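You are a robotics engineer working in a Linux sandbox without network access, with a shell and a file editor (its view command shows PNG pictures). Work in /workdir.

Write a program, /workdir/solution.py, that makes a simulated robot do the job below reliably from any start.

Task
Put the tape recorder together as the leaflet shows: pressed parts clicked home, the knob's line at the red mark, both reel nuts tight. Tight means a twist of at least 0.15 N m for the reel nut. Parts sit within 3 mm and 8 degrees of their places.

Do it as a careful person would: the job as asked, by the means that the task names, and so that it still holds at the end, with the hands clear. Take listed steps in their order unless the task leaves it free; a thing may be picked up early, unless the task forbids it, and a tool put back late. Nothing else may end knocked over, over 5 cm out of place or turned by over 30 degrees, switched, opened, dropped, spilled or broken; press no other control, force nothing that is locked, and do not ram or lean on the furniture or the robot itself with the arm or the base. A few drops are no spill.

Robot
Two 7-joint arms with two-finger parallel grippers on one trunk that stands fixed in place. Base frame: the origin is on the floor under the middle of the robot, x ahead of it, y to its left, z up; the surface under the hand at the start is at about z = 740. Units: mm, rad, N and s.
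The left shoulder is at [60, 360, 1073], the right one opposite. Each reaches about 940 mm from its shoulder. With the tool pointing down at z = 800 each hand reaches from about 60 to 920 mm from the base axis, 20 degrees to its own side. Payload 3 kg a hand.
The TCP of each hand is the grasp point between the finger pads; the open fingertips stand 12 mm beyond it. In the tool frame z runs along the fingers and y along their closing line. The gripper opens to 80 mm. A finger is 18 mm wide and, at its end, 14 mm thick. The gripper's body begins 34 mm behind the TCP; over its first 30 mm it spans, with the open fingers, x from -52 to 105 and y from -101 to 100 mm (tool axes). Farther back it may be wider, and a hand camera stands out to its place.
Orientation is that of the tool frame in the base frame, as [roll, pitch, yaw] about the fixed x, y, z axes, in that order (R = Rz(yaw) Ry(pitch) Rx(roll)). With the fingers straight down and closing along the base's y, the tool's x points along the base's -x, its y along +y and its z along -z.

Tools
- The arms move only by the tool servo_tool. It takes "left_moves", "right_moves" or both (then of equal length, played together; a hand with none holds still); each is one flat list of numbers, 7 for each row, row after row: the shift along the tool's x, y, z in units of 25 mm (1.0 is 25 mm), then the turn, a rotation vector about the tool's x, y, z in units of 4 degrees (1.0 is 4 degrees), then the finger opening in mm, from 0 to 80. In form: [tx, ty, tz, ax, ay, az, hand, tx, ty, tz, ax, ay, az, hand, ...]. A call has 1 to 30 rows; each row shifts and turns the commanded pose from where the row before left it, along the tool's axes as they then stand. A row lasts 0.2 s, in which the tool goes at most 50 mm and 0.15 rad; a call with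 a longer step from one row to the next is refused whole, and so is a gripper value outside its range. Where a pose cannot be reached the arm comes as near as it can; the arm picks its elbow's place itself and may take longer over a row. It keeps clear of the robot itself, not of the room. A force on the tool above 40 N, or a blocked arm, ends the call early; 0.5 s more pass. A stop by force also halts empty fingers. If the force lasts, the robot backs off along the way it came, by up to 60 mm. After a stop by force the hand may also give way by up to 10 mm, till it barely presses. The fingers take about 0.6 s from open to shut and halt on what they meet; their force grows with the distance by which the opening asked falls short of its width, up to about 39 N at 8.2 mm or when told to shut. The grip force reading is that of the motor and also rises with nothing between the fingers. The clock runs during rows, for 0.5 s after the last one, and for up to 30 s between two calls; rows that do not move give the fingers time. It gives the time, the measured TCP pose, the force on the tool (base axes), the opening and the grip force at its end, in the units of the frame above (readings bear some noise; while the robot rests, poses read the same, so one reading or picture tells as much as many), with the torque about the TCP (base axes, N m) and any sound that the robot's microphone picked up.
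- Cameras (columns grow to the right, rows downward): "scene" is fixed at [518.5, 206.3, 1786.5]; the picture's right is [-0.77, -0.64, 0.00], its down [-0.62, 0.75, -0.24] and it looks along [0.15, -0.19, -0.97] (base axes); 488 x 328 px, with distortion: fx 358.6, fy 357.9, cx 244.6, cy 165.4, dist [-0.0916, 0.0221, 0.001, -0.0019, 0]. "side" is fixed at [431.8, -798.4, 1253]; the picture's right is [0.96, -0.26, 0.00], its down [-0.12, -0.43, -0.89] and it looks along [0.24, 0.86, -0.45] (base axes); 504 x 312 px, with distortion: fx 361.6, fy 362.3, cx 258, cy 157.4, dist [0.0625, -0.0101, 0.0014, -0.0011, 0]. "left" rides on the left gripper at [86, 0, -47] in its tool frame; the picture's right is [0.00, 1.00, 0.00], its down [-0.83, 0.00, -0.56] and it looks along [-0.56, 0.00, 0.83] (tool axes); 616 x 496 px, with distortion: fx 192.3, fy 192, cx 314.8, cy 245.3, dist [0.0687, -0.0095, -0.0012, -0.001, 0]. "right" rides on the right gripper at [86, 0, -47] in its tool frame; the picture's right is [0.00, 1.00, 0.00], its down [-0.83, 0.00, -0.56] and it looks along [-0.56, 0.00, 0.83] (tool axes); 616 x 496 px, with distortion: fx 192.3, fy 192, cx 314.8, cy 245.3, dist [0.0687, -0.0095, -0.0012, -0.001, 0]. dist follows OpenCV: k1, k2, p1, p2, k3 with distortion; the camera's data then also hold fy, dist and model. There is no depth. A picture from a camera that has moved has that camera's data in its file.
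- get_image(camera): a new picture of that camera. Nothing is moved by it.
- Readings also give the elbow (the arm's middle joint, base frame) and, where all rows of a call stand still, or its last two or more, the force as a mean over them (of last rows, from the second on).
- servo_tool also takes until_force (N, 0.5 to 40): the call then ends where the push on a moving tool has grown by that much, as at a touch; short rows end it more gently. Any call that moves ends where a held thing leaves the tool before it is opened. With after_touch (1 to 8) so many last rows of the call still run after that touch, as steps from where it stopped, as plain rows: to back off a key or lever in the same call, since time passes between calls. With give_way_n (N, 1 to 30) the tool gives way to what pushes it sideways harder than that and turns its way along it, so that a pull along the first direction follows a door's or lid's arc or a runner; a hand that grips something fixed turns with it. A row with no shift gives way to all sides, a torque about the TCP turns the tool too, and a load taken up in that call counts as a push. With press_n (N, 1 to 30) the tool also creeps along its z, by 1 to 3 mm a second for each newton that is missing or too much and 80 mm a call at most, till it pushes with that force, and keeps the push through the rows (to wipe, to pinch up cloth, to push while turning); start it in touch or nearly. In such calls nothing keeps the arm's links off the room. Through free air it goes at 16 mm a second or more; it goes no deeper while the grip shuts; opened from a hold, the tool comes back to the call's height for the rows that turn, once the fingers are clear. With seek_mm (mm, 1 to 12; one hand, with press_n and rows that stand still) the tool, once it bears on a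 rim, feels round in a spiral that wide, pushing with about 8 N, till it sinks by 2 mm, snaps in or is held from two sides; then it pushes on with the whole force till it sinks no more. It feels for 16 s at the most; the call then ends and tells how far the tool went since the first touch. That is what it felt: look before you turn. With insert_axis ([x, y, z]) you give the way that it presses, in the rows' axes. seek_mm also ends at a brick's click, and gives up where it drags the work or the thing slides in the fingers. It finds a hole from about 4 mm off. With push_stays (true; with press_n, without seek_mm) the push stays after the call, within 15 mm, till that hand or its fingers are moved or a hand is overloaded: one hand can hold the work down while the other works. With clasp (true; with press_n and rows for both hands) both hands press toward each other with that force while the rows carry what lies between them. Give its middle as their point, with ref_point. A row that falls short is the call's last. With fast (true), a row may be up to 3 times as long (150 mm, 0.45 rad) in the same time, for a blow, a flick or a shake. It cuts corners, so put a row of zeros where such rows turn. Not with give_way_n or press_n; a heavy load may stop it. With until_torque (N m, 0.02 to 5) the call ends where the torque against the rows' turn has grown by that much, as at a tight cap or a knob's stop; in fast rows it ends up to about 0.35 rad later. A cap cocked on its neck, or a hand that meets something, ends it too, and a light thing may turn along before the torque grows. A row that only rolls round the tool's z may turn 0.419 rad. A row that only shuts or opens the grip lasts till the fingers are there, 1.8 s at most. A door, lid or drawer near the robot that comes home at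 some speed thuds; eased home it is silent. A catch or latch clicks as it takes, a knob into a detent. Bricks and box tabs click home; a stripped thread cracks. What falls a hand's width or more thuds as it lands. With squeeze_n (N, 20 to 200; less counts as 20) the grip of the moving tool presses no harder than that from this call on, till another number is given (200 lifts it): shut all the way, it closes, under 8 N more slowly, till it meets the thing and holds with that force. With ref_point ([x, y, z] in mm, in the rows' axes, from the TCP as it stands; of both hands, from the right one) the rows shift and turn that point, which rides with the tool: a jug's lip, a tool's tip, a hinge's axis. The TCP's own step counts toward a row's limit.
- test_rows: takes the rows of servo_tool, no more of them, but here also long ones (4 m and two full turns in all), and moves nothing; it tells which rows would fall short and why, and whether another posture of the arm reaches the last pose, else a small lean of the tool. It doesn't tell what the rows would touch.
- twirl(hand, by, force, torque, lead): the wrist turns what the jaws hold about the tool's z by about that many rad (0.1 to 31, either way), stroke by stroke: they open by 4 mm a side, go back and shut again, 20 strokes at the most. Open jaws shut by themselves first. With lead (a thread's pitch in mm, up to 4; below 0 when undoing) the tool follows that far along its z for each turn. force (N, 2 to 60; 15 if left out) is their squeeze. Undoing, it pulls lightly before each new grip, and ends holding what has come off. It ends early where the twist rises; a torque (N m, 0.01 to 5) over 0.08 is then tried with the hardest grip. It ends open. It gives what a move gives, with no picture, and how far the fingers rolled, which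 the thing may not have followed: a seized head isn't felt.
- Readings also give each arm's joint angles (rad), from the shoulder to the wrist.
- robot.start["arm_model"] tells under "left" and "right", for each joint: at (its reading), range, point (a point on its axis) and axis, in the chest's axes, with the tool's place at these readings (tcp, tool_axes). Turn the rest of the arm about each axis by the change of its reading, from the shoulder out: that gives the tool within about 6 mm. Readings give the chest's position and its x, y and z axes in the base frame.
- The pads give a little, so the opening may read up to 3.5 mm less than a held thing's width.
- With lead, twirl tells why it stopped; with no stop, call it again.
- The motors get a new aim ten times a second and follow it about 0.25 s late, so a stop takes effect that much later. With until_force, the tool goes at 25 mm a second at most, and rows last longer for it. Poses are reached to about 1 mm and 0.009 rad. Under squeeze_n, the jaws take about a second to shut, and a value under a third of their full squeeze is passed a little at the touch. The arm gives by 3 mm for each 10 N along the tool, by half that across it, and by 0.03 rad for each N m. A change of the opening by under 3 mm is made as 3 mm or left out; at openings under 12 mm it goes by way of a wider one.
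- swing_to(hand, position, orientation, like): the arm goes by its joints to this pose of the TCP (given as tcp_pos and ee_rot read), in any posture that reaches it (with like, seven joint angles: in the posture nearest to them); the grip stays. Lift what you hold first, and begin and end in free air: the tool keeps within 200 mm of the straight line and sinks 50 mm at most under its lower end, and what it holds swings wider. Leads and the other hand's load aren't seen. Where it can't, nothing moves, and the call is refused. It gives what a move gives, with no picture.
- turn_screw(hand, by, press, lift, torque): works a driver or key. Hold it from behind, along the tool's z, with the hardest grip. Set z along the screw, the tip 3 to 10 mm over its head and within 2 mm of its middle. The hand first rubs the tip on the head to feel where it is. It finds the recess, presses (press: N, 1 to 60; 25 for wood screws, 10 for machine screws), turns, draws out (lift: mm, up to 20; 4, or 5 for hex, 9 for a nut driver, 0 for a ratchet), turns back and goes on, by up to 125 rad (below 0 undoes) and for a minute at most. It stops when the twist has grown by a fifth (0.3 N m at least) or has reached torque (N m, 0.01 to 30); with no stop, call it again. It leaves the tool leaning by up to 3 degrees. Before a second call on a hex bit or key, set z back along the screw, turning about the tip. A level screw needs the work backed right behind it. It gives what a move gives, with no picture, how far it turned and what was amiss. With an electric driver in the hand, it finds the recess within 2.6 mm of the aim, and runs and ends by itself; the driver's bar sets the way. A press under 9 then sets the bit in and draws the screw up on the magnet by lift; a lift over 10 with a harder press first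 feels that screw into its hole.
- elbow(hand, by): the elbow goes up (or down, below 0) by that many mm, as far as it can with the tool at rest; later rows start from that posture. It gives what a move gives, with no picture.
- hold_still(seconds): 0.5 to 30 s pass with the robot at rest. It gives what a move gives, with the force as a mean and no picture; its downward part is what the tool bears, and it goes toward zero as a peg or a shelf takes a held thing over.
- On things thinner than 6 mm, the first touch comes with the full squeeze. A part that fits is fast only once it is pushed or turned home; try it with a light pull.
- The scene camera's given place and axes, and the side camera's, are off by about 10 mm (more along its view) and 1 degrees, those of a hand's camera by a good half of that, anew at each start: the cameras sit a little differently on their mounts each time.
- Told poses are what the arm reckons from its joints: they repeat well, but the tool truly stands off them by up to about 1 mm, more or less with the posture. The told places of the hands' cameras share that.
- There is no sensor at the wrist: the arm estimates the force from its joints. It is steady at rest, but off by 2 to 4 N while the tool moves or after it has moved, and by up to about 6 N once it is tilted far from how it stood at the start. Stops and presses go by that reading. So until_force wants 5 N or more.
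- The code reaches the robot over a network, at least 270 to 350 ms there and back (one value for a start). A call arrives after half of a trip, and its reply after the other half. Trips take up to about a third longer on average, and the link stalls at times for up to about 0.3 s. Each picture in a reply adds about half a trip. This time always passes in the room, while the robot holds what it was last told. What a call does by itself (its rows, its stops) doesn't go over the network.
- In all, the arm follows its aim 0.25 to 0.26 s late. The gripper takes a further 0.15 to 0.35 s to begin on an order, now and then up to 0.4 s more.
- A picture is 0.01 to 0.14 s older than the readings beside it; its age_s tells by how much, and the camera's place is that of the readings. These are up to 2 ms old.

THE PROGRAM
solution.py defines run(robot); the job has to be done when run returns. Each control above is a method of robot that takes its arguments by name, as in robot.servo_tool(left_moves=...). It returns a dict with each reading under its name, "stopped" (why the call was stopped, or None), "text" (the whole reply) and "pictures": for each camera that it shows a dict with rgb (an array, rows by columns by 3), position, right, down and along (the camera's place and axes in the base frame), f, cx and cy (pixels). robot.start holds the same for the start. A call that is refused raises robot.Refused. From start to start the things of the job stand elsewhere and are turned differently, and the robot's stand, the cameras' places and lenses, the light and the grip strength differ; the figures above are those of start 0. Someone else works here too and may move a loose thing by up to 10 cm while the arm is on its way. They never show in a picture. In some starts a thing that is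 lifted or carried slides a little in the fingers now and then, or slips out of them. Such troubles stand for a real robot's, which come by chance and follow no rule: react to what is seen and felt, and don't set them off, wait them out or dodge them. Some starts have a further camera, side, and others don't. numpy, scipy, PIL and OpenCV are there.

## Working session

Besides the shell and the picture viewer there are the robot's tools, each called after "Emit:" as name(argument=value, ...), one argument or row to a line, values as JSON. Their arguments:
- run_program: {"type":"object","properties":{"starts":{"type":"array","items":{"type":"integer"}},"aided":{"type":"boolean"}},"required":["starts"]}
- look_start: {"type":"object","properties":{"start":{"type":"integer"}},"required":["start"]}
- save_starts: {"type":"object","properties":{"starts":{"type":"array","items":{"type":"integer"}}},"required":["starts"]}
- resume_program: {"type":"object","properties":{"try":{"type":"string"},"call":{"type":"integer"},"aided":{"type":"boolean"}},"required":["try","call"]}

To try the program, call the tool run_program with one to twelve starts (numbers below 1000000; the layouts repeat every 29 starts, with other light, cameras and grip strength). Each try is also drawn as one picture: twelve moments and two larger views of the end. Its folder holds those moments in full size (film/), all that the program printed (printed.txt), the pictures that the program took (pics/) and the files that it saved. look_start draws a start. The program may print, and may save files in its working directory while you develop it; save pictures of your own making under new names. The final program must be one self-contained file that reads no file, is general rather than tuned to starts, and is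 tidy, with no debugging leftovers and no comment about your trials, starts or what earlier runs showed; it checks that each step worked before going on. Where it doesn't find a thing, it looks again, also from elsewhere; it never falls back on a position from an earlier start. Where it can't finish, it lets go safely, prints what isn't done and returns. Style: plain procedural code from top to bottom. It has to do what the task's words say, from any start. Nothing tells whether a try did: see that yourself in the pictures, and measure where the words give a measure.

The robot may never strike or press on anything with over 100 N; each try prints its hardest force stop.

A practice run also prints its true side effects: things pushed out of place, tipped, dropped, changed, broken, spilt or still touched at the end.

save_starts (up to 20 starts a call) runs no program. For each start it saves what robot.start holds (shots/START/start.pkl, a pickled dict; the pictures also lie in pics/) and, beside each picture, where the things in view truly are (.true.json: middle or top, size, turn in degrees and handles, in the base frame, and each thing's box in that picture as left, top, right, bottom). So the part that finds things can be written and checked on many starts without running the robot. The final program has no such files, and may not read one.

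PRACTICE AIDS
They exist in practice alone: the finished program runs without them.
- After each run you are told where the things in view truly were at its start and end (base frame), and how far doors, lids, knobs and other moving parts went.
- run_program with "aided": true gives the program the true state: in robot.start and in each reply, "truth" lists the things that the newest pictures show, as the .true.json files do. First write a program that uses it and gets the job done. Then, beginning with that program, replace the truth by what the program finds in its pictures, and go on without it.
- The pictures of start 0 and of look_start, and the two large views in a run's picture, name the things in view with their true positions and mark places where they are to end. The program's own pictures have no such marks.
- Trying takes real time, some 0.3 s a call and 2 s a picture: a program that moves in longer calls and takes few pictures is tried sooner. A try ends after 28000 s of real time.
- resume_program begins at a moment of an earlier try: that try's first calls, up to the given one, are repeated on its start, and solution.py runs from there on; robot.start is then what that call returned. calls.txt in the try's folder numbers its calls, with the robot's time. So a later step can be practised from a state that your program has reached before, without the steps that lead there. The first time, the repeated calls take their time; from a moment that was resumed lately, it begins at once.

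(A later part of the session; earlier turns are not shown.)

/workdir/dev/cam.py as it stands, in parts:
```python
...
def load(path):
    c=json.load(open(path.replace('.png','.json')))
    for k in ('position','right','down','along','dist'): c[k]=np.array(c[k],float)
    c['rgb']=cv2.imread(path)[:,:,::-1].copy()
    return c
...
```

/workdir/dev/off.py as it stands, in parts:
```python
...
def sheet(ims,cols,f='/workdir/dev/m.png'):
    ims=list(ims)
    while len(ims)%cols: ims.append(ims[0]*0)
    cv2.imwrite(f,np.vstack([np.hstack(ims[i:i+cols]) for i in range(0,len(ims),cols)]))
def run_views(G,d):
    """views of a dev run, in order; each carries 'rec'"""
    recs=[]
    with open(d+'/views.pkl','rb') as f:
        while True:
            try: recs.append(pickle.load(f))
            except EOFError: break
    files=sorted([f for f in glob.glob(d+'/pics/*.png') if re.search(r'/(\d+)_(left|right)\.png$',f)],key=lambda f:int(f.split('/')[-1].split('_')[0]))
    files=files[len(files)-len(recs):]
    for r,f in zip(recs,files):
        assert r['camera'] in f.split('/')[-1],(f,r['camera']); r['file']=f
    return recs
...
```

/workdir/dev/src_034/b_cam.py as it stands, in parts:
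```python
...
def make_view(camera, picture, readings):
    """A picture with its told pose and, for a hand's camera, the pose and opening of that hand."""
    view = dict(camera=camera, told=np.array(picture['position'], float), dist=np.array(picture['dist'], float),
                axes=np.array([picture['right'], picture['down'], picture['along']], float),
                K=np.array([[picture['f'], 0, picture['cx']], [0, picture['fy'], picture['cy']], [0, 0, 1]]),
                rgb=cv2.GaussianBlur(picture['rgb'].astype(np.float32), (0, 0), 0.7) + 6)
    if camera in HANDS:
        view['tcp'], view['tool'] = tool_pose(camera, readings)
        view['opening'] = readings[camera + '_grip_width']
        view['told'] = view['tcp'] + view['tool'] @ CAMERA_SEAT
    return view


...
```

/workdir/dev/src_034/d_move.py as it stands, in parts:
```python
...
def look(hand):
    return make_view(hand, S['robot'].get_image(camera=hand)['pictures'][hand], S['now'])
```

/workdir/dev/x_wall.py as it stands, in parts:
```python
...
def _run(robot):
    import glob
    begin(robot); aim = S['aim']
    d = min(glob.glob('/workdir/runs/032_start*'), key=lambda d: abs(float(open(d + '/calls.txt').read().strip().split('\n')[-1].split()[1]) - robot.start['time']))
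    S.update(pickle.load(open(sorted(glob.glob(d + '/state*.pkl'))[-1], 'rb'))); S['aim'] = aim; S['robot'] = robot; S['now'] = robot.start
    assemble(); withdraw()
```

View /workdir/runs/034_start246/film.png

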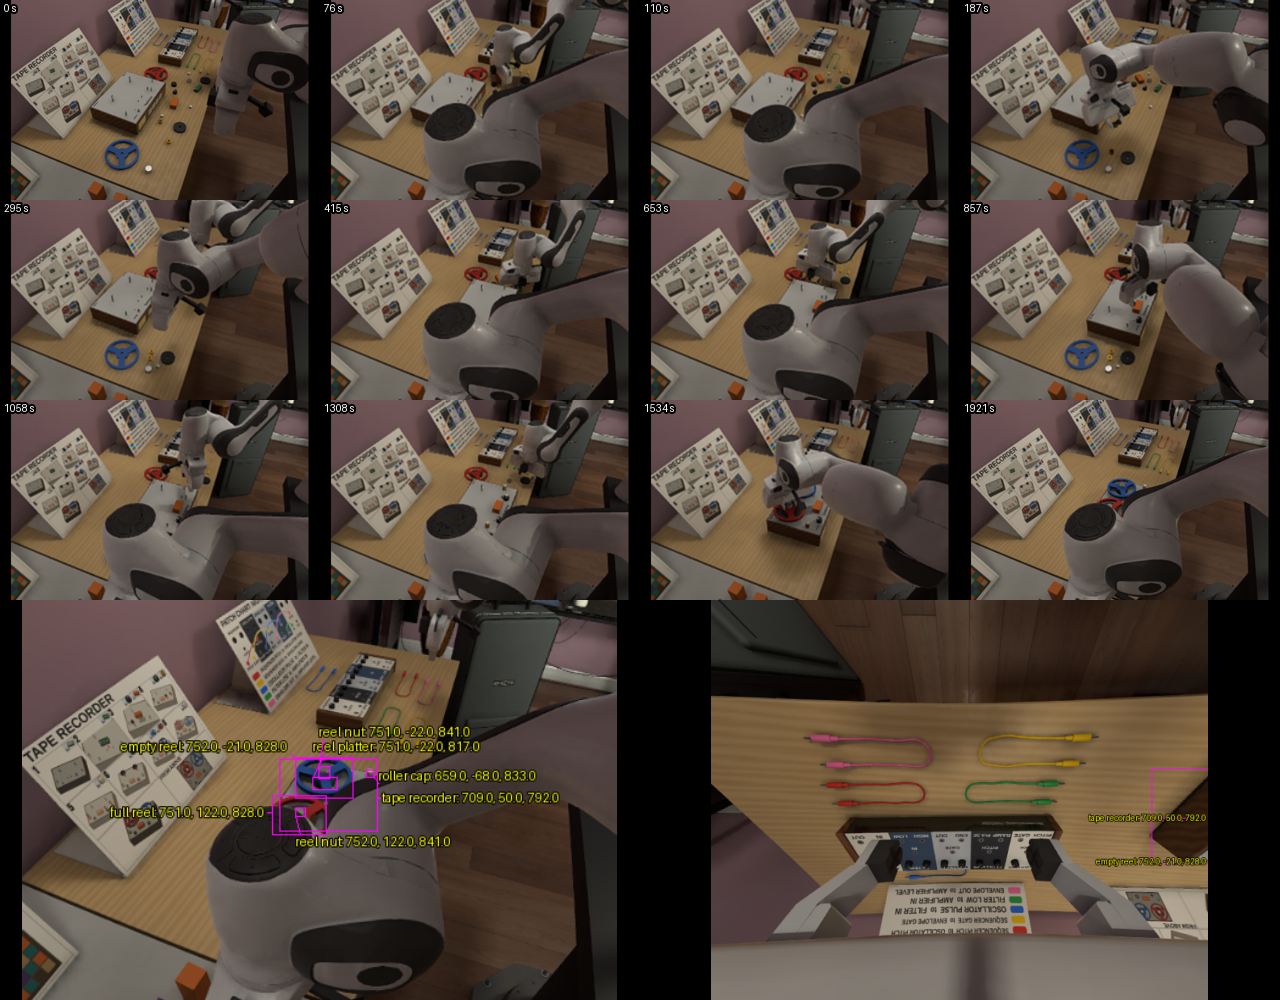

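```bash
cd /workdir && ls runs/034_start246/pics | sed -n '60,66p'; cat runs/034_start246/pics/$(ls runs/034_start246/pics | grep json | sed -n 40p) | tr -d ' \n' | cut -c1-600; echo; cat > dev/story.py <<'EOF'
"""story.py run : camera places of a clean run's pictures; story.py run i0 i1 : sheet"""
from off import *
d='/workdir/runs/'+sys.argv[1]
F=sorted([f for f in glob.glob(d+'/pics/*.png') if re.search(r'/(\d+)_(left|right)\.png$',f)],key=lambda f:int(f.split('/')[-1].split('_')[0]))
T=[float(l.split()[1]) for l in open(d+'/calls.txt') if 'get_image' in l]; F=F[len(F)-len(T):]
def tcp(f):
    c=json.load(open(f[:-4]+'.json')); r,dn,a=(np.array(c[k]) for k in ('right','down','along')); x=-0.83*dn-0.56*a; z=-0.56*dn+0.83*a
    return np.array(c['position'])-86*x+47*z, np.degrees(np.arcsin(np.clip(-x[2],-1,1)))
if len(sys.argv)==2:
    print(' '.join('%d:%.0f%s(%.0f,%.0f,%.0f%s)'%(i,t,f.split('_')[-1][0],*tcp(f)[0],'' if abs(tcp(f)[1])<3 else ',P%.0f'%tcp(f)[1]) for i,(f,t) in enumerate(zip(F,T)) if i>=12))
else:
    I=[int(x) for x in sys.argv[2].split(',')]; ims=[]
    for i in I:
        im=cv2.imread(F[i])[60:380,115:515].copy(); im=np.clip((im/255.)**0.75*255,0,255).astype(np.uint8); cv2.putText(im,'%d %.0fs'%(i,T[i]),(2,16),0,.6,(0,255,255),2); ims.append(im)
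    sheet(ims,4)
EOF
cd dev; python story.py 034_start246
```

```text
152_left.png
154_left.json
154_left.png
157_left.json
157_left.png
159_left.json
159_left.png
{"position":[687.1,-147.9,960.5],"right":[-0.8675,0.4976,0.0016],"down":[0.3565,0.6195,0.6994],"along":[0.347,0.6072,-0.7148],"f":192.3,"cx":314.8,"cy":245.3,"fy":192.0,"dist":[0.0687,-0.0095,-0.0012,-0.001,0],"model":"radial","age_s":0.034}

12:58r(691,-28,783) 13:77r(719,-215,786) 14:86l(626,98,781) 15:105l(624,254,783) 16:115r(713,-110,782) 17:133r(674,-156,786) 18:143l(644,184,783) 19:160l(689,254,785) 20:167l(703,105,785,P-30) 21:200l(685,282,786,P-30) 22:210r(615,-39,782) 23:229r(648,-195,785) 24:241l(709,63,787,P15) 25:265l(646,300,785,P15) 26:271l(696,307,931) 27:276l(627,253,931) 28:282l(696,309,795) 29:289l(629,254,795) 30:295l(641,220,931) 31:296r(638,-120,929) 32:300l(831,171,864) 33:301r(814,-64,863,P10) 34:318l(744,168,931) 35:318r(733,-67,930,P10) 36:322l(641,221,930) 37:322r(639,-122,929) 38:327l(748,169,863) 39:327r(739,-66,864) 40:345l(655,168,930) 41:345r(654,-68,930) 42:354l(700,127,915) 43:358l(726,60,915) 44:362l(659,35,915) 45:366l(634,102,915) 46:381r(637,-7,915) 47:385r(653,62,916) 48:389r(723,46,916) 49:393r(705,-24,916) 50:401r(614,-179,782) 51:420r(612,-173,784) 52:426r(608,-172,782) 53:441r(654,61,849) 54:465r(672,-155,782) 55:478r(625,128,851) 56:494r(624,128,865) 57:499r(721,-214,783) 58:512r(652,62,858) 59:536r(735,-166,782) 60:547r(635,-8,863) 61:573r(734,-165,784) 62:576r(709,-124,931) 63:581r(786,-166,930) 64:589r(686,-166,825) 65:599r(779,-189,795) 66:607l(700,127,915) 67:611l(725,60,916) 68:615l(659,34,915) 69:619l(634,102,916) 70:634r(636,-7,915) 71:638r(652,63,916) 72:642r(722,47,916) 73:646r(705,-23,915) 74:653r(735,-166,781) 75:663r(635,-8,862) 76:690r(735,-165,785) 77:694r(707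,-123,930) 78:698r(784,-165,931) 79:706r(684,-167,826) 80:716r(778,-191,796) 81:724l(701,127,916) 82:728l(727,60,916) 83:732l(660,35,916) 84:737l(634,101,916) 85:751r(636,-7,916) 86:755r(653,63,917) 87:759r(722,46,917) 88:763r(705,-24,915) 89:770r(735,-167,780) 90:783r(635,-8,863) 91:810r(734,-166,784) 92:814r(709,-125,930) 93:819r(784,-166,930) 94:826r(683,-168,825) 95:837r(778,-192,795) 96:845l(701,126,915) 97:849l(726,60,915) 98:854l(660,34,915) 99:858l(634,101,916) 100:873r(635,-7,916) 101:877r(652,63,916) 102:881r(721,46,915) 103:885r(705,-24,916) 104:892r(734,-167,782) 105:907r(646,-39,930) 106:913r(728,-72,931) 107:919r(679,-79,856) 108:927r(737,-160,826) 109:933r(706,-120,785,P-30) 110:951r(709,-156,789,P-30) 111:960r(709,-156,782) 112:973r(635,-8,862) 113:1000r(708,-154,785) 114:1004r(682,-114,932) 115:1009r(759,-154,931) 116:1015r(683,-112,841) 117:1024r(737,-196,796) 118:1031l(700,127,916) 119:1035l(725,60,916) 120:1040l(659,35,915) 121:1044l(634,101,916) 122:1058r(637,-6,913) 123:1062r(652,63,916) 124:1066r(722,47,916) 125:1071r(705,-23,915) 126:1078r(709,-155,782) 127:1089r(635,-9,862) 128:1100r(635,-8,863) 129:1110l(690,254,782) 130:1121l(661,168,863) 131:1134l(659,168,862) 132:1138l(686,281,783) 133:1152l(660,-68,863) 134:1165l(660,-68,861) 135:1176r(649,-196,781) 136:1187r(633,-9,862) 137:1210l(645,300,782) 138:1222l(660,168,863) 139:1242r(688,-290,782) 140:1252r(658,-69,863) 141:1276l(626,254,781) 142:1287l(752,122,872) 143:1299l(752,123,862) 144:1308r(592,-263,781) 145:1320r(750,-22,872) 146:1334r(751,-22,865) 147:1341r(800,-242,782) 148:1359r(797,-227,783) 149:1368r(797,-205,782) 150:1381r(691,120,872) 151:1453r(692,123,875) 152:1456r(687,124,941) 153:1470r(680,128,941) 154:1479l(732,287,783) 155:1492l(697,-44,873) 156:1507l(697,-43,872) 157:1510l(740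,-49,939) 158:1515l(672,326,781) 159:1527l(752,122,872) 160:1708l(702,126,941) 161:1719r(669,-223,784) 162:1731r(750,-22,874) 163:1915r(753,22,940)
```

```bash
cd /workdir; cmp solution.py dev/solution_034.py && echo same; wc -l solution.py; cd dev; cat story.py; python story.py 034_start246 | head -200
```

```text
same
1764 solution.py
"""story.py run : camera places of a clean run's pictures; story.py run i0 i1 : sheet"""
from off import *
d='/workdir/runs/'+sys.argv[1]
F=sorted([f for f in glob.glob(d+'/pics/*.png') if re.search(r'/(\d+)_(left|right)\.png$',f)],key=lambda f:int(f.split('/')[-1].split('_')[0]))
T=[float(l.split()[1]) for l in open(d+'/calls.txt') if 'get_image' in l]; F=F[len(F)-len(T):]
def tcp(f):
    c=json.load(open(f[:-4]+'.json')); r,dn,a=(np.array(c[k]) for k in ('right','down','along')); x=-0.83*dn-0.56*a; z=-0.56*dn+0.83*a
    return np.array(c['position'])-86*x+47*z, np.degrees(np.arcsin(np.clip(-x[2],-1,1)))
if len(sys.argv)==2:
    print(' '.join('%d:%.0f%s(%.0f,%.0f,%.0f%s)'%(i,t,f.split('_')[-1][0],*tcp(f)[0],'' if abs(tcp(f)[1])<3 else ',P%.0f'%tcp(f)[1]) for i,(f,t) in enumerate(zip(F,T)) if i>=12))
else:
    I=[int(x) for x in sys.argv[2].split(',')]; ims=[]
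    for i in I:
        im=cv2.imread(F[i])[60:380,115:515].copy(); im=np.clip((im/255.)**0.75*255,0,255).astype(np.uint8); cv2.putText(im,'%d %.0fs'%(i,T[i]),(2,16),0,.6,(0,255,255),2); ims.append(im)
    sheet(ims,4)
12:58r(691,-28,783) 13:77r(719,-215,786) 14:86l(626,98,781) 15:105l(624,254,783) 16:115r(713,-110,782) 17:133r(674,-156,786) 18:143l(644,184,783) 19:160l(689,254,785) 20:167l(703,105,785,P-30) 21:200l(685,282,786,P-30) 22:210r(615,-39,782) 23:229r(648,-195,785) 24:241l(709,63,787,P15) 25:265l(646,300,785,P15) 26:271l(696,307,931) 27:276l(627,253,931) 28:282l(696,309,795) 29:289l(629,254,795) 30:295l(641,220,931) 31:296r(638,-120,929) 32:300l(831,171,864) 33:301r(814,-64,863,P10) 34:318l(744,168,931) 35:318r(733,-67,930,P10) 36:322l(641,221,930) 37:322r(639,-122,929) 38:327l(748,169,863) 39:327r(739,-66,864) 40:345l(655,168,930) 41:345r(654,-68,930) 42:354l(700,127,915) 43:358l(726,60,915) 44:362l(659,35,915) 45:366l(634,102,915) 46:381r(637,-7,915) 47:385r(653,62,916) 48:389r(723,46,916) 49:393r(705,-24,916) 50:401r(614,-179,782) 51:420r(612,-173,784) 52:426r(608,-172,782) 53:441r(654,61,849) 54:465r(672,-155,782) 55:478r(625,128,851) 56:494r(624,128,865) 57:499r(721,-214,783) 58:512r(652,62,858) 59:536r(735,-166,782) 60:547r(635,-8,863) 61:573r(734,-165,784) 62:576r(709,-124,931) 63:581r(786,-166,930) 64:589r(686,-166,825) 65:599r(779,-189,795) 66:607l(700,127,915) 67:611l(725,60,916) 68:615l(659,34,915) 69:619l(634,102,916) 70:634r(636,-7,915) 71:638r(652,63,916) 72:642r(722,47,916) 73:646r(705,-23,915) 74:653r(735,-166,781) 75:663r(635,-8,862) 76:690r(735,-165,785) 77:694r(707,-123,930) 78:698r(784,-165,931) 79:706r(684,-167,826) 80:716r(778,-191,796) 81:724l(701,127,916) 82:728l(727,60,916) 83:732l(660,35,916) 84:737l(634,101,916) 85:751r(636,-7,916) 86:755r(653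,63,917) 87:759r(722,46,917) 88:763r(705,-24,915) 89:770r(735,-167,780) 90:783r(635,-8,863) 91:810r(734,-166,784) 92:814r(709,-125,930) 93:819r(784,-166,930) 94:826r(683,-168,825) 95:837r(778,-192,795) 96:845l(701,126,915) 97:849l(726,60,915) 98:854l(660,34,915) 99:858l(634,101,916) 100:873r(635,-7,916) 101:877r(652,63,916) 102:881r(721,46,915) 103:885r(705,-24,916) 104:892r(734,-167,782) 105:907r(646,-39,930) 106:913r(728,-72,931) 107:919r(679,-79,856) 108:927r(737,-160,826) 109:933r(706,-120,785,P-30) 110:951r(709,-156,789,P-30) 111:960r(709,-156,782) 112:973r(635,-8,862) 113:1000r(708,-154,785) 114:1004r(682,-114,932) 115:1009r(759,-154,931) 116:1015r(683,-112,841) 117:1024r(737,-196,796) 118:1031l(700,127,916) 119:1035l(725,60,916) 120:1040l(659,35,915) 121:1044l(634,101,916) 122:1058r(637,-6,913) 123:1062r(652,63,916) 124:1066r(722,47,916) 125:1071r(705,-23,915) 126:1078r(709,-155,782) 127:1089r(635,-9,862) 128:1100r(635,-8,863) 129:1110l(690,254,782) 130:1121l(661,168,863) 131:1134l(659,168,862) 132:1138l(686,281,783) 133:1152l(660,-68,863) 134:1165l(660,-68,861) 135:1176r(649,-196,781) 136:1187r(633,-9,862) 137:1210l(645,300,782) 138:1222l(660,168,863) 139:1242r(688,-290,782) 140:1252r(658,-69,863) 141:1276l(626,254,781) 142:1287l(752,122,872) 143:1299l(752,123,862) 144:1308r(592,-263,781) 145:1320r(750,-22,872) 146:1334r(751,-22,865) 147:1341r(800,-242,782) 148:1359r(797,-227,783) 149:1368r(797,-205,782) 150:1381r(691,120,872) 151:1453r(692,123,875) 152:1456r(687,124,941) 153:1470r(680,128,941) 154:1479l(732,287,783) 155:1492l(697,-44,873) 156:1507l(697,-43,872) 157:1510l(740,-49,939) 158:1515l(672,326,781) 159:1527l(752,122,872) 160:1708l(702,126,941) 161:1719r(669,-223,784) 162:1731r(750,-22,874) 163:1915r(753,22,940)
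```

```bash
cd /workdir/dev; python story.py 034_start246 59,60,61,74,75,76,89,90,91,104,105,106,107,108,109,110,111,112,113,126,127,128; grep -n "" ../runs/034_start246/calls.txt | sed -n '1,5p'; ls ../runs/034_start246; cat ../runs/034_start246/printed.txt
```

```text
1:1 4.8 s servo_tool
2:2 5.1 s get_image
3:3 5.6 s get_image
4:4 8.7 s servo_tool
5:5 9.0 s get_image
calls.txt
film
film.png
pics
printed.txt
solution.py
The tape recorder is put together.
```

View /workdir/dev/m.png

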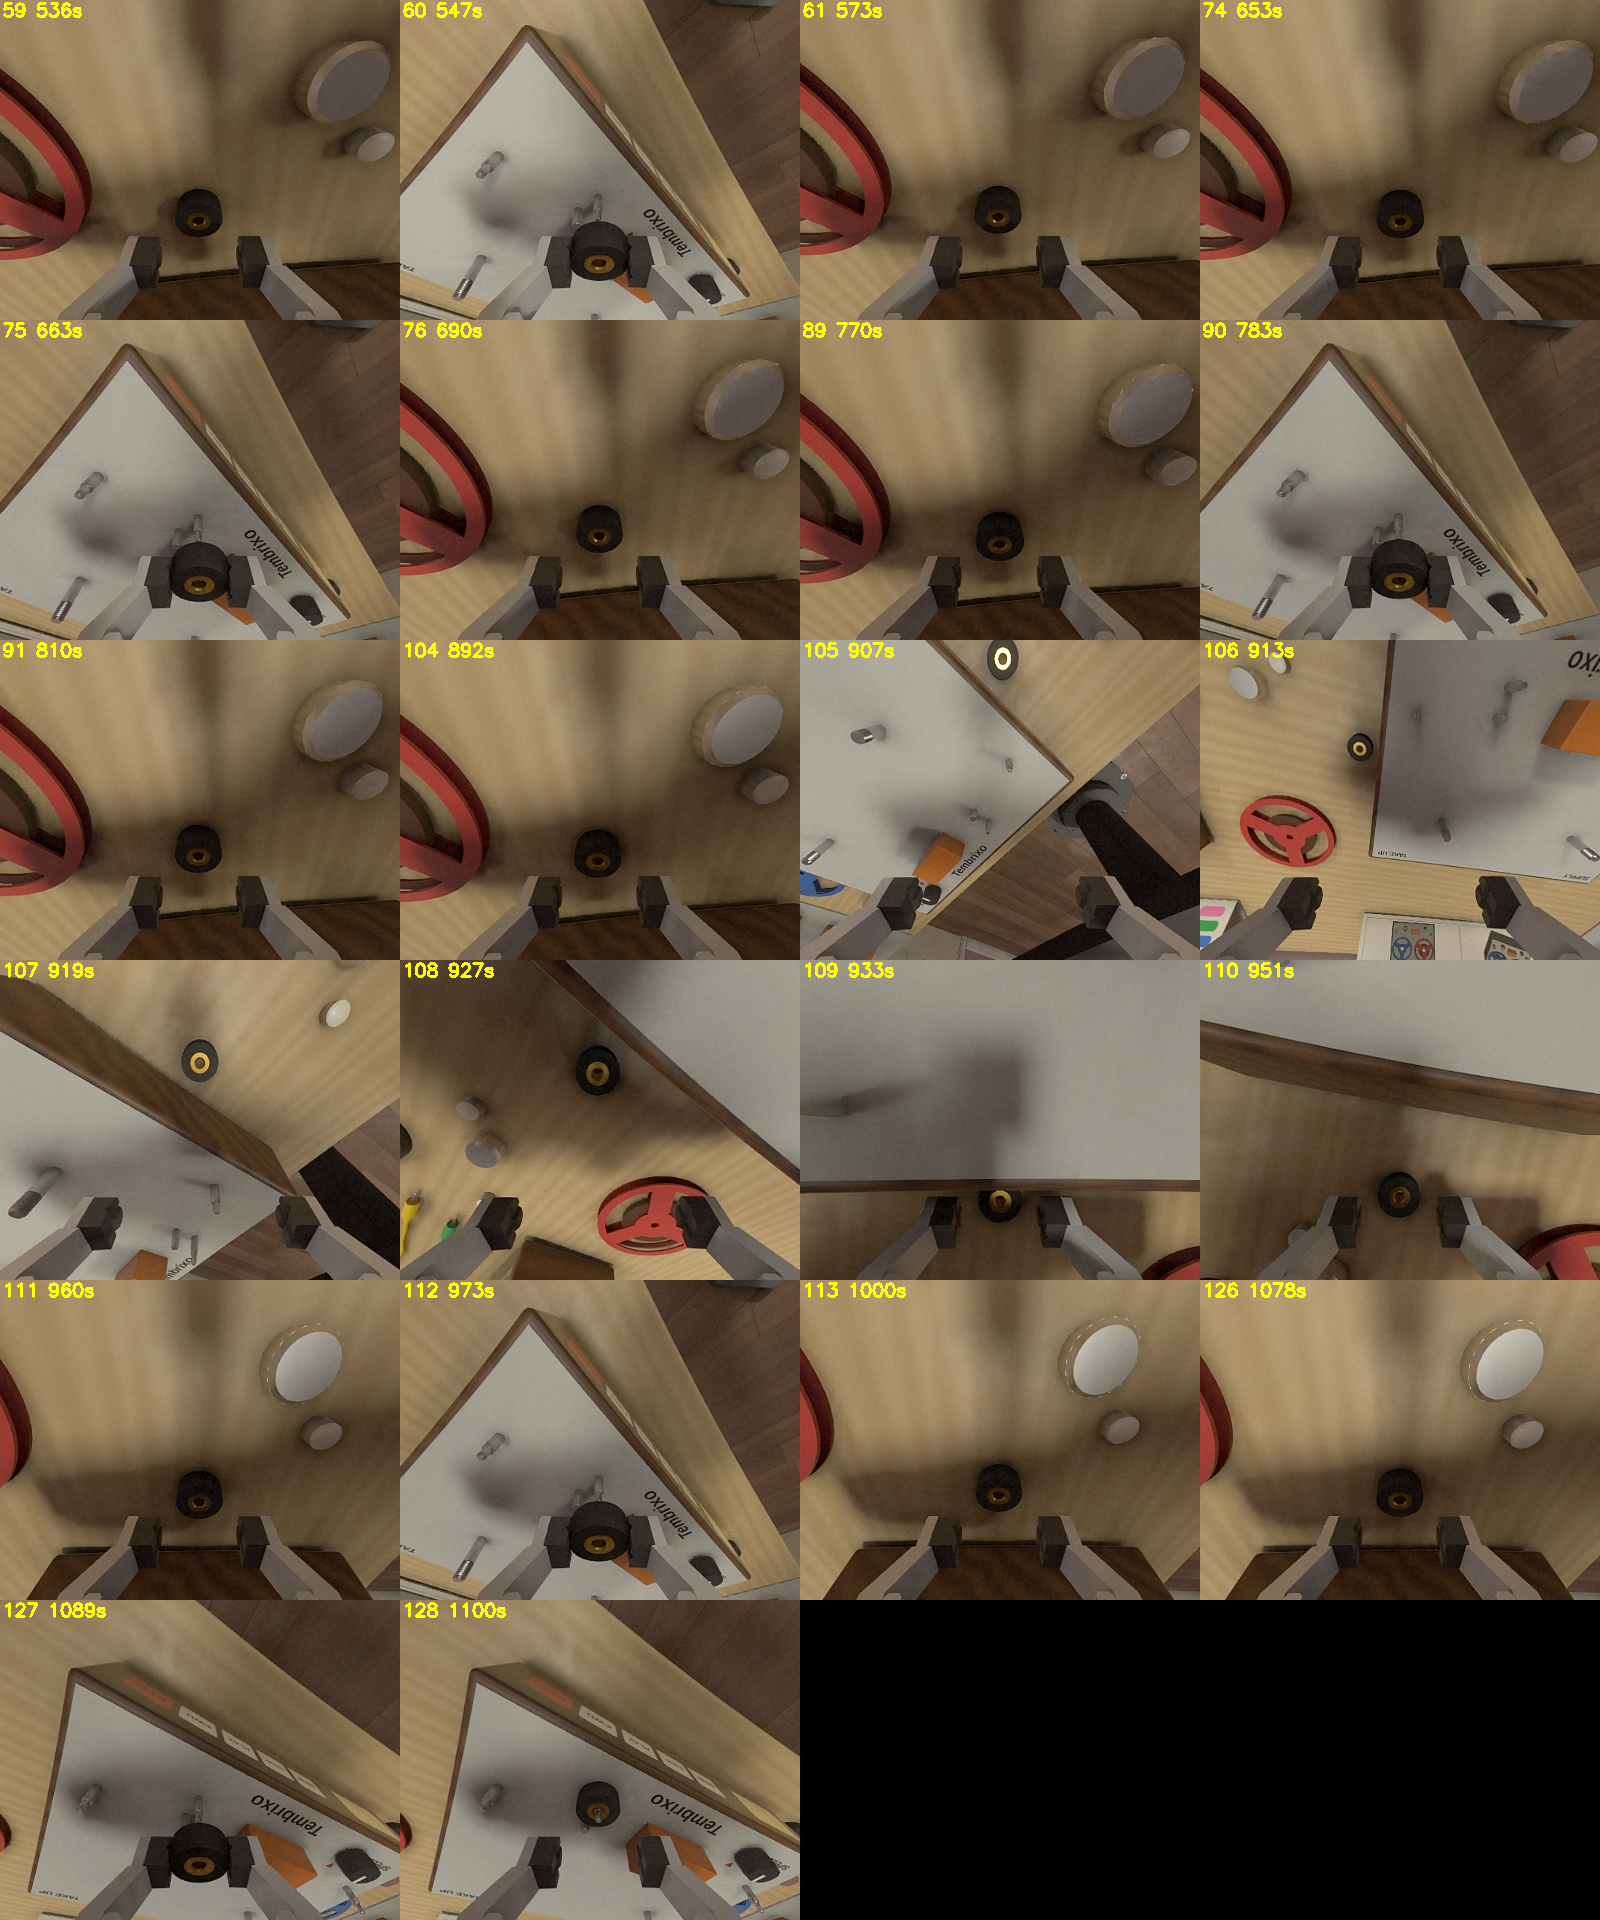

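```bash
cd /workdir; wc -l src/*; cat src/e_*.py
```

```text
   57 src/a_head.py
  184 src/b_cam.py
  356 src/c_parts.py
  229 src/d_move.py
  291 src/e_plan.py
  678 src/f_job.py
 1795 total


# ---------------------------------------------------------------- room for the hand

GRIP_RISE = 13.7  # the TCP's height over the surface that a part is taken from
REEL_GRIP = 59.0  # the radius at which a reel is taken by its rim


def map_room(views):
    """Finds the bare table, its front edge, and points of everything on it that is neither the deck nor a part."""
    step = 5.0
    cells = grid((420, S['deck'][1] - 560), (1060, S['deck'][1] + 560), step)
    levels = TABLE_Z + np.array([0, 10, 25, 40, 55, 70, 85])
    open_air = np.zeros((len(levels), *cells.shape[:2]))
    for view in views:
        ground = (hue_mask(view, 'wood') + hue_mask(view, 'plain')) * (hue_mask(view, 'dark') < 0.8)
        for level, z in enumerate(levels):
            points = at_height(cells, z)
            open_air[level] += in_sight(view, points) * (sample(ground, project(view, points)) > 0.9)
    known = deck_gap(S['deck'], cells) < 25
    for part in S['parts']:
        known |= np.linalg.norm(cells - part['pose'][:2], axis=-1) < KINDS[part['kind']][2] / 2 + 14
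    maps = survey_maps(views, cells, [TABLE_Z], {'wood', 'dark'})
    darkness = np.median(maps['dark'][:, np.abs(cells[0, :, 1] - S['deck'][1]) < 330], 1)
    S['edge'] = cells[np.argmax((darkness[:-2] - darkness[2:])[:60]) + 1, 0, 0]
    on_table = cells[..., 0] > S['edge']
    bare = (maps['wood'] > 0.6) & (maps['dark'] < 1.0) & (open_air[0] >= 2) & ndimage.binary_opening(maps['weight'] > 0.02, iterations=3)
    solid = np.cumprod(open_air == 0, 0).astype(bool) & ~known & on_table
    solid &= ndimage.uniform_filter(solid[0].astype(float), 5) > 0.13
    skin = solid & ~ndimage.binary_erosion(solid)
    S['room'] = np.concatenate([at_height(cells[mask], z + 10) for mask, z in zip(skin, levels)])
    pale = ndimage.binary_opening(~bare & ~known & on_table & (maps['weight'] > 0.02), iterations=4)
    S['doubtful'] = at_height(cells[pale], TABLE_Z + 70)  # grey things can't be told from shadows, and may be tall
    S['spots'] = at_height(cells, ndimage.distance_transform_edt((bare | known) & on_table) * step).reshape(-1, 3)


def deck_gap(deck, xy):
    return np.max(np.abs(to_deck(deck, xy)) - CASE, -1)


def deck_points(deck):
    uv = grid(-CASE, CASE, 5).reshape(-1, 2)
    wall = uv[np.max(np.abs(uv) - CASE, 1) > -1]
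    points = [at_height(uv, DECK_Z)] + [at_height(wall, z) for z in np.arange(TABLE_Z + 12, DECK_Z, 15)]
    for places, height in ((SPINDLES, 32), (GUIDE_POSTS + (PINCH_POST,), 22), ((CAPSTAN,), 15), ((KNOB_SHAFT,), 12), (BRASS_PINS, 9)):
        points += [at_height(np.add(place, 3.5 * heading(np.arange(0, 360, 60)).T), DECK_Z + height) for place in places]
    points = np.concatenate(points)
    return at_height(from_deck(deck, points[:, :2]), points[:, 2])


def part_points(part):
    _, _, length, width, height = KINDS[part['kind']]
    front = 10 if part['kind'] == 'head block' else 0
    if part['lean'] % 180:
        top, height = grid((-length / 2, -height / 2), (length / 2, height / 2), height / 4).reshape(-1, 2), width + front
    elif part['kind'] in BOXES:
        top = grid((-length / 2, -width / 2 - front), (length / 2, width / 2), width / 6).reshape(-1, 2) * [1, heading(part['lean'])[0]]
    else:
        top = np.concatenate([r * heading(np.arange(0, 360, 230 / r)).T for r in np.arange(length / 2, 1, -6)])
    return placed(np.concatenate([at_height(top, z) for z in {height, min(height, 14)}]), part['pose'], part['floor'])


def obstacles(near, skip=(), decks=None):
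    """Points of all that stands within the hand's span of a place."""
    points = [S['room']] + [deck_points(deck) for deck in decks or [S['deck']]]
    points = np.concatenate(points + [part_points(p) for p in S['parts'] if not any(p is s for s in skip)])
    return points[np.linalg.norm(points[:, :2] - near[:2], axis=1) < 190]


def clearance(points, place, axes, opening):
    """The least distance from points to the fingers, the gripper's body, its motor and its camera."""
    x, y, z = ((points - place) @ axes).T
    y, gap = np.abs(y), opening / 2
    boxes = ((-9, 9, gap, gap + 14, 12), (-10, 10, gap, gap + 36, -13), (-21, 21, -1, 101, -34), (-52, 0, -20, 20, -42), (0, 112, -28, 28, -41))
    return min(np.max([x0 - x, x - x1, y0 - y, y - y1, z - z1], 0).min(initial=50) for x0, x1, y0, y1, z1 in boxes)


def grip_rise(pitch):
    return GRIP_RISE + 12 * (np.cos(np.radians(pitch)) - 1) + 9 * np.sin(np.radians(abs(pitch)))


def rate_pose(hand, points, place, yaw, pitch, opening):
    """The yaw within the wrist's range, the clearance and the merit of a hand pose; None if the arm can't take it."""
    twist = wrap(yaw - middle_yaw(hand, place))
    axes = tool_axes(yaw, pitch)
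    reach = spare_reach(hand, place, axes)
    if abs(twist) > (148 if pitch > -30 else 160) or reach < 0 or np.linalg.norm(place[:2] - SHOULDER[hand][:2]) < INNER_REACH:
        return None
    room = clearance(points, place, axes, opening)
    merit = min(room, 10) + 0.1 * min(room, 30) + 0.1 * min(reach, 25) - abs(twist) / 100 - abs(pitch) / 8
    merit -= max(-40 - SIDE[hand] * place[1], 0) / 40 + max(abs(twist) - 148, 0) / 4
    return middle_yaw(hand, place) + twist, room, merit


def holds(part, purpose):
    """Ways to hold a part to 'mount', 'tip', 'move', 'free' or 'nip' it: the hand's yaw less the part's heading, the TCP in the
    part's frame, the width, the opening, and the angle by which the fingers will turn the part as they shut."""
    kind, lean, middle = part['kind'], part['lean'], np.zeros(2)
    _, _, length, width, height = KINDS[kind]
    if kind in REELS:
        return [(window + flip, REEL_GRIP * heading(window), 8.5, 15, 0) for centre in (60, 180, 300)
                for window in (centre - 20, centre, centre + 20) for flip in (-90, 90)]
    loose = purpose in ('move', 'free', 'nip')
    skews = (0, -15, 15, -30, 30) if loose else (0,)
    if kind not in BOXES and lean % 180 == 0:
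        ways = [(turn, middle, length - 1, length + 11, 0) for turn in range(0, 360, 10)]
    else:
        ways = [(turn, middle, length, length + 12 + 0.01 * width * abs(skew), skew) for turn in (-90, 90) for skew in skews]
        if lean % 180:
            width = height
        elif kind == 'head block':
            width, middle = BLOCK_BASE, np.array([0, 0 if lean else -4.5])
        if loose or purpose == 'mount' and kind == 'head cover':
            ways += [(turn, middle, width, width + 12 + 0.01 * length * abs(skew), skew) for turn in (0, 180) for skew in skews]
    slides = dict(free=(-5, 5), nip=(7, 9.5)).get(purpose, (0,))
    return [(turn, offset + slide * heading(turn), *rest) for turn, offset, *rest in ways for slide in slides]


def rate_holds(hand, part, pose, floor, points, purpose, pitch=0):
    """Each way to hold a part with this pose, as a hand pose with its rating, or None."""
    rated, tall = [], part_points(part)[:, 2].max() - part['floor']
    lift = 0 if purpose != 'free' else tall - 11 if part['kind'] in BOXES else tall / 2 - 5
    for turn, offset, width, opening, skew in holds(part, purpose):
        place = at_height(pose[:2] + turned(offset, pose[2]), floor + grip_rise(pitch) + lift)
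        rating = rate_pose(hand, points, place, pose[2] + turn + skew, pitch, opening)
        failures = sum(h == hand and abs(wrap(yaw - pose[2] - turn)) < 35 for h, yaw in part.get('failed', ()))
        rated.append(rating and dict(hand=hand, place=place, yaw=rating[0], pitch=pitch, room=rating[1], turn=turn, offset=offset,
                                     merit=rating[2] - abs(skew) / 4 - 4 * failures, width=width, opening=opening, skew=skew))
    return rated


def side_step(part, hold):
    """A slanted hand with little room comes down and goes up this far beside its place."""
    if not hold['pitch']:
        return np.zeros(3)
    points, axes = obstacles(part['pose'], [part]), tool_axes(hold['yaw'], hold['pitch'])
    steps = [at_height(by * heading(hold['yaw']), 0) for by in (0, -10, 10)]
    return max(steps, key=lambda step: min(clearance(points, hold['place'] + step, axes, hold['opening']), 7) - 2 * step.any())


def site_headings(part, site):
    """The headings that a part may end with at its site."""
    return S['deck'][2] + site['turn'] + np.arange(0, 360, PERIOD.get(part['kind'], 30))


def plan_mount(part, site, hands=HANDS, decks=None):
    """The best upright hold with which one hand can take a part and put it on its site, or None."""
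    deck = decks[-1] if decks else S['deck']
    xy = from_deck(deck, site['uv'])
    here, there = obstacles(part['pose'], [part], decks), obstacles(xy, [part] + site.get('over', []), [deck])
    there = there[np.linalg.norm(there[:, :2] - xy, axis=1) > KINDS[part['kind']][3] / 2]
    best = None
    for hand in hands:
        takes = rate_holds(hand, part, part['pose'], part['floor'], here, 'mount')
        if not any(take and take['room'] > 1.5 for take in takes):
            continue
        for angle in site_headings(part, site) + deck[2] - S['deck'][2]:
            for take, put in zip(takes, rate_holds(hand, part, np.r_[xy, angle], site['seat'], there, 'mount')):
                if take and put and min(take['room'], put['room']) > 1.5:
                    merit = take['merit'] + put['merit'] - abs(take['yaw'] - put['yaw']) / 100
                    if best is None or merit > best['merit']:
                        best = dict(take, merit=merit, end=xy, end_yaw=put['yaw'], end_pitch=0, end_heading=angle)
    return best


def best_take(part, hands=HANDS, decks=None):
    points = obstacles(part['pose'], [part], decks)
    takes = [t for hand in hands for t in rate_holds(hand, part, part['pose'], part['floor'], points, 'move') if t]
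    return max(takes, key=lambda t: t['merit'], default=None)


def free_spots(part, decks, radius):
    """Places on the table with this much room all round: the nearest first, and those that were of no use before last."""
    others = [p for p in S['parts'] if p is not part and p['floor'] == TABLE_Z]
    spots = S['spots'][S['spots'][:, 2] > radius + 9]
    gap = np.min([deck_gap(deck, spots[:, :2]) - max(radius + 12, 56) for deck in decks], 0)
    for other in others:
        gap = np.minimum(gap, np.linalg.norm(spots[:, :2] - other['pose'][:2], axis=1) - radius - KINDS[other['kind']][2] / 2 - 8)
    spots = spots[(gap > 0) & (spots[:, 0] > S['edge'] + radius + 12), :2]
    tried = sum(np.linalg.norm(spots - xy, axis=1) < 40 for xy in part.get('spots', [])[:-1])
    spots = spots[np.argsort(np.linalg.norm(spots - part['pose'][:2], axis=1) + 4 * np.maximum(S['edge'] + 55 - spots[:, 0], 0) + 300 * tried)]
    return spots[np.sort(np.unique(spots // 10, axis=0, return_index=True)[1])]


def plan_righting(part, decks):
    """A hold for a fallen part, and a spot where the hand sets it down pitched so far over that it tips a quarter turn on."""
    here, either_way = obstacles(part['pose'], [part]), part['lean'] == 180 or part['kind'] not in HOLLOW
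    squat = part['kind'] == 'reel nut' and part['lean'] == 180  # it needs a pitch that only the table's edge gives room for
    for pitch, end_pitch in ((-45, 45), (-35, 45)) if squat else ((18, -45), (-45, 18), (-30, 18), (0, -45)):
        takes = [t for hand in HANDS for t in rate_holds(hand, part, part['pose'], part['floor'], here, 'tip', pitch)
                 if t and t['room'] > 1.5 and (either_way or t['turn'] * part['lean'] * (pitch - end_pitch) > 0)]
        if not takes:
            continue
        take = max(takes, key=lambda t: t['merit'])
        for margin in (14, 4):
            spots = free_spots(part, decks, KINDS[part['kind']][2] / 2 + margin)
            for xy in spots[(spots[:, 0] < S['edge'] + 51) == squat]:
                points, place = obstacles(xy, [part]), at_height(xy, TABLE_Z + grip_rise(end_pitch))
                puts = [rate_pose(take['hand'], points, place, yaw, end_pitch, take['opening']) for yaw in range(0, 1 if squat else 360, 20)]
                if puts := [put for put in puts if put and put[1] > margin]:
                    return dict(take, end=xy, end_yaw=max(puts, key=lambda put: put[2])[0], end_pitch=end_pitch)
    return None


def loose_takes(part):
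    """The holds that there is room for, in groups of one pitch: the plain ones first, then those high up and off the middle,
    and last those with just the fingers' corners."""
    points = obstacles(part['pose'], [part])
    for purpose, pitches in (('move', (0, 15, -30, 24)), ('free', (0, 12, -15, 18, -30, 24, -38, -45)), ('nip', (-34, -38, -45))):
        for pitch in pitches:
            yield [t for hand in HANDS for t in rate_holds(hand, part, part['pose'], part['floor'], points, purpose, pitch) if t and t['room'] > 1.5]


def plan_shift(part, decks, spare=None):
    """A hold and a free spot on the table from which the part can be mounted or righted, out of the way of a plan to spare."""
    spots = free_spots(part, decks, KINDS[part['kind']][2] / 2)
    for takes in loose_takes(part):
        takes = [max(own, key=lambda t: t['merit']) for hand in HANDS if (own := [t for t in takes if t['hand'] == hand])]
        takes.sort(key=lambda t: -t['merit'])
        for margin in (7, 4.5, 2.5) if takes else ():
            for xy in spots:
                if plan := plan_spot(part, xy, [t for t in takes if t['room'] > min(margin, takes[0]['room'] - 1)], decks, margin, spare):
                    return plan
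    return None


def plan_spot(part, xy, takes, decks, margin, spare):
    """The plan to put a part on this spot, if it can be taken from there again and bars the way to no other part."""
    points = None
    for take in takes:
        hand, pitch, options = take['hand'], take['pitch'], []
        if np.linalg.norm(xy - SHOULDER[hand][:2]) > 850:
            continue
        points = obstacles(xy, [part], decks) if points is None else points
        for angle in np.arange(0, 360, 10) - take['turn']:
            place = at_height(xy + turned(take['offset'], angle), TABLE_Z + grip_rise(pitch))
            rating = rate_pose(hand, points, place, angle + take['turn'], pitch, take['opening'])
            if rating and rating[1] > margin:
                options.append((rating[2] - abs(rating[0] - take['yaw']) / 100, angle, rating[0]))
        for _, angle, yaw in sorted(options, reverse=True)[:3 if part['kind'] in BOXES + REELS or part['lean'] else 1]:
            before = dict(part)
            near = [p for p in S['parts'] if p is not part and p['floor'] == TABLE_Z and np.linalg.norm(p['pose'][:2] - xy) < 110]
            rooms = [(best_take(p, decks=decks) or {}).get('room', -99) for p in near]
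            part.update(pose=np.r_[xy, angle], floor=TABLE_Z)
            clear = not (spare and hinders(part, *spare))
            later = clear and (plan_righting(part, decks) if part['lean'] else plan_mount(part, part['site'], decks=decks))
            fine = later and later['room'] > margin and all(
                (best_take(p, decks=decks) or {}).get('room', -99) >= min(margin, room - 0.5) for p, room in zip(near, rooms))
            part.update(before)
            if fine:
                return dict(take, end=xy, end_yaw=yaw, end_pitch=pitch, later=later)
    return None


def hinders(other, part, plan):
    """Whether another part stands in the way of a plan to move a part and take it again."""
    shape = part_points(other)
    end = at_height(plan['end'] + turned(plan['offset'], plan['end_yaw'] - plan['turn']), TABLE_Z + grip_rise(plan['end_pitch']))
    holds = plan, plan.get('later', plan), dict(plan, place=end, yaw=plan['end_yaw'], pitch=plan['end_pitch'])
    return (np.linalg.norm(shape[:, :2] - plan['end'], axis=1).min() < KINDS[part['kind']][2] / 2 + 12
            or any(clearance(shape, h['place'], tool_axes(h['yaw'], h['pitch']), h['opening']) < 4 for h in holds))


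def plan_move(part, decks):
    """What to move next so that a part can be mounted, and how: the part itself, or else another one that is in the way."""
    parts = S['parts']
    for staying in (KINDS, REELS, ()):
        loose = [p for p in parts if p['floor'] == TABLE_Z and p['kind'] not in staying
                 and np.linalg.norm(p['pose'][:2] - part['pose'][:2]) > KINDS[p['kind']][3] / 2]
        S['parts'] = [p for p in parts if not any(p is other for other in loose)]
        plan = part['lean'] and plan_righting(part, decks) or plan_shift(part, decks)
        S['parts'] = parts
        in_way = [other for other in loose if plan and hinders(other, part, plan)]
        if plan and not in_way:
            return part, plan
        for other in in_way:
            if aside := plan_shift(other, decks, (part, plan)):
                return other, aside
    raise RuntimeError(f"there is no room to take or to put down the {part['kind']}")


def carry_height(part, hold, place, yaw, pitch):
    """The height at which the hand and the part it holds pass over all that stands along the way to a place."""
    corners = [tcp(hold['hand'])] + [pose[0] for pose in way_across(hold['hand'], place, yaw, pitch, TABLE_Z + 40)]
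    way = np.concatenate([np.linspace(a, b, 2 + int(np.linalg.norm(b - a) / 10)) for a, b in zip(corners, corners[1:])])
    points = np.concatenate([obstacles(spot, [part]) for spot in [*way[::12], place]])
    aside = cKDTree(way[:, :2]).query(points[:, :2])[0]
    span = np.linalg.norm(hold['offset']) + max(KINDS[part['kind']][2] / 2, hold['width'] / 2 + 36) + 10
    tilted = hold['pitch'] or pitch
    return max(points[aside < span, 2].max(initial=TABLE_Z + 16) + (34 if tilted else 28),
               points[aside < 130, 2].max(initial=TABLE_Z) + (25 if tilted else -20))
```

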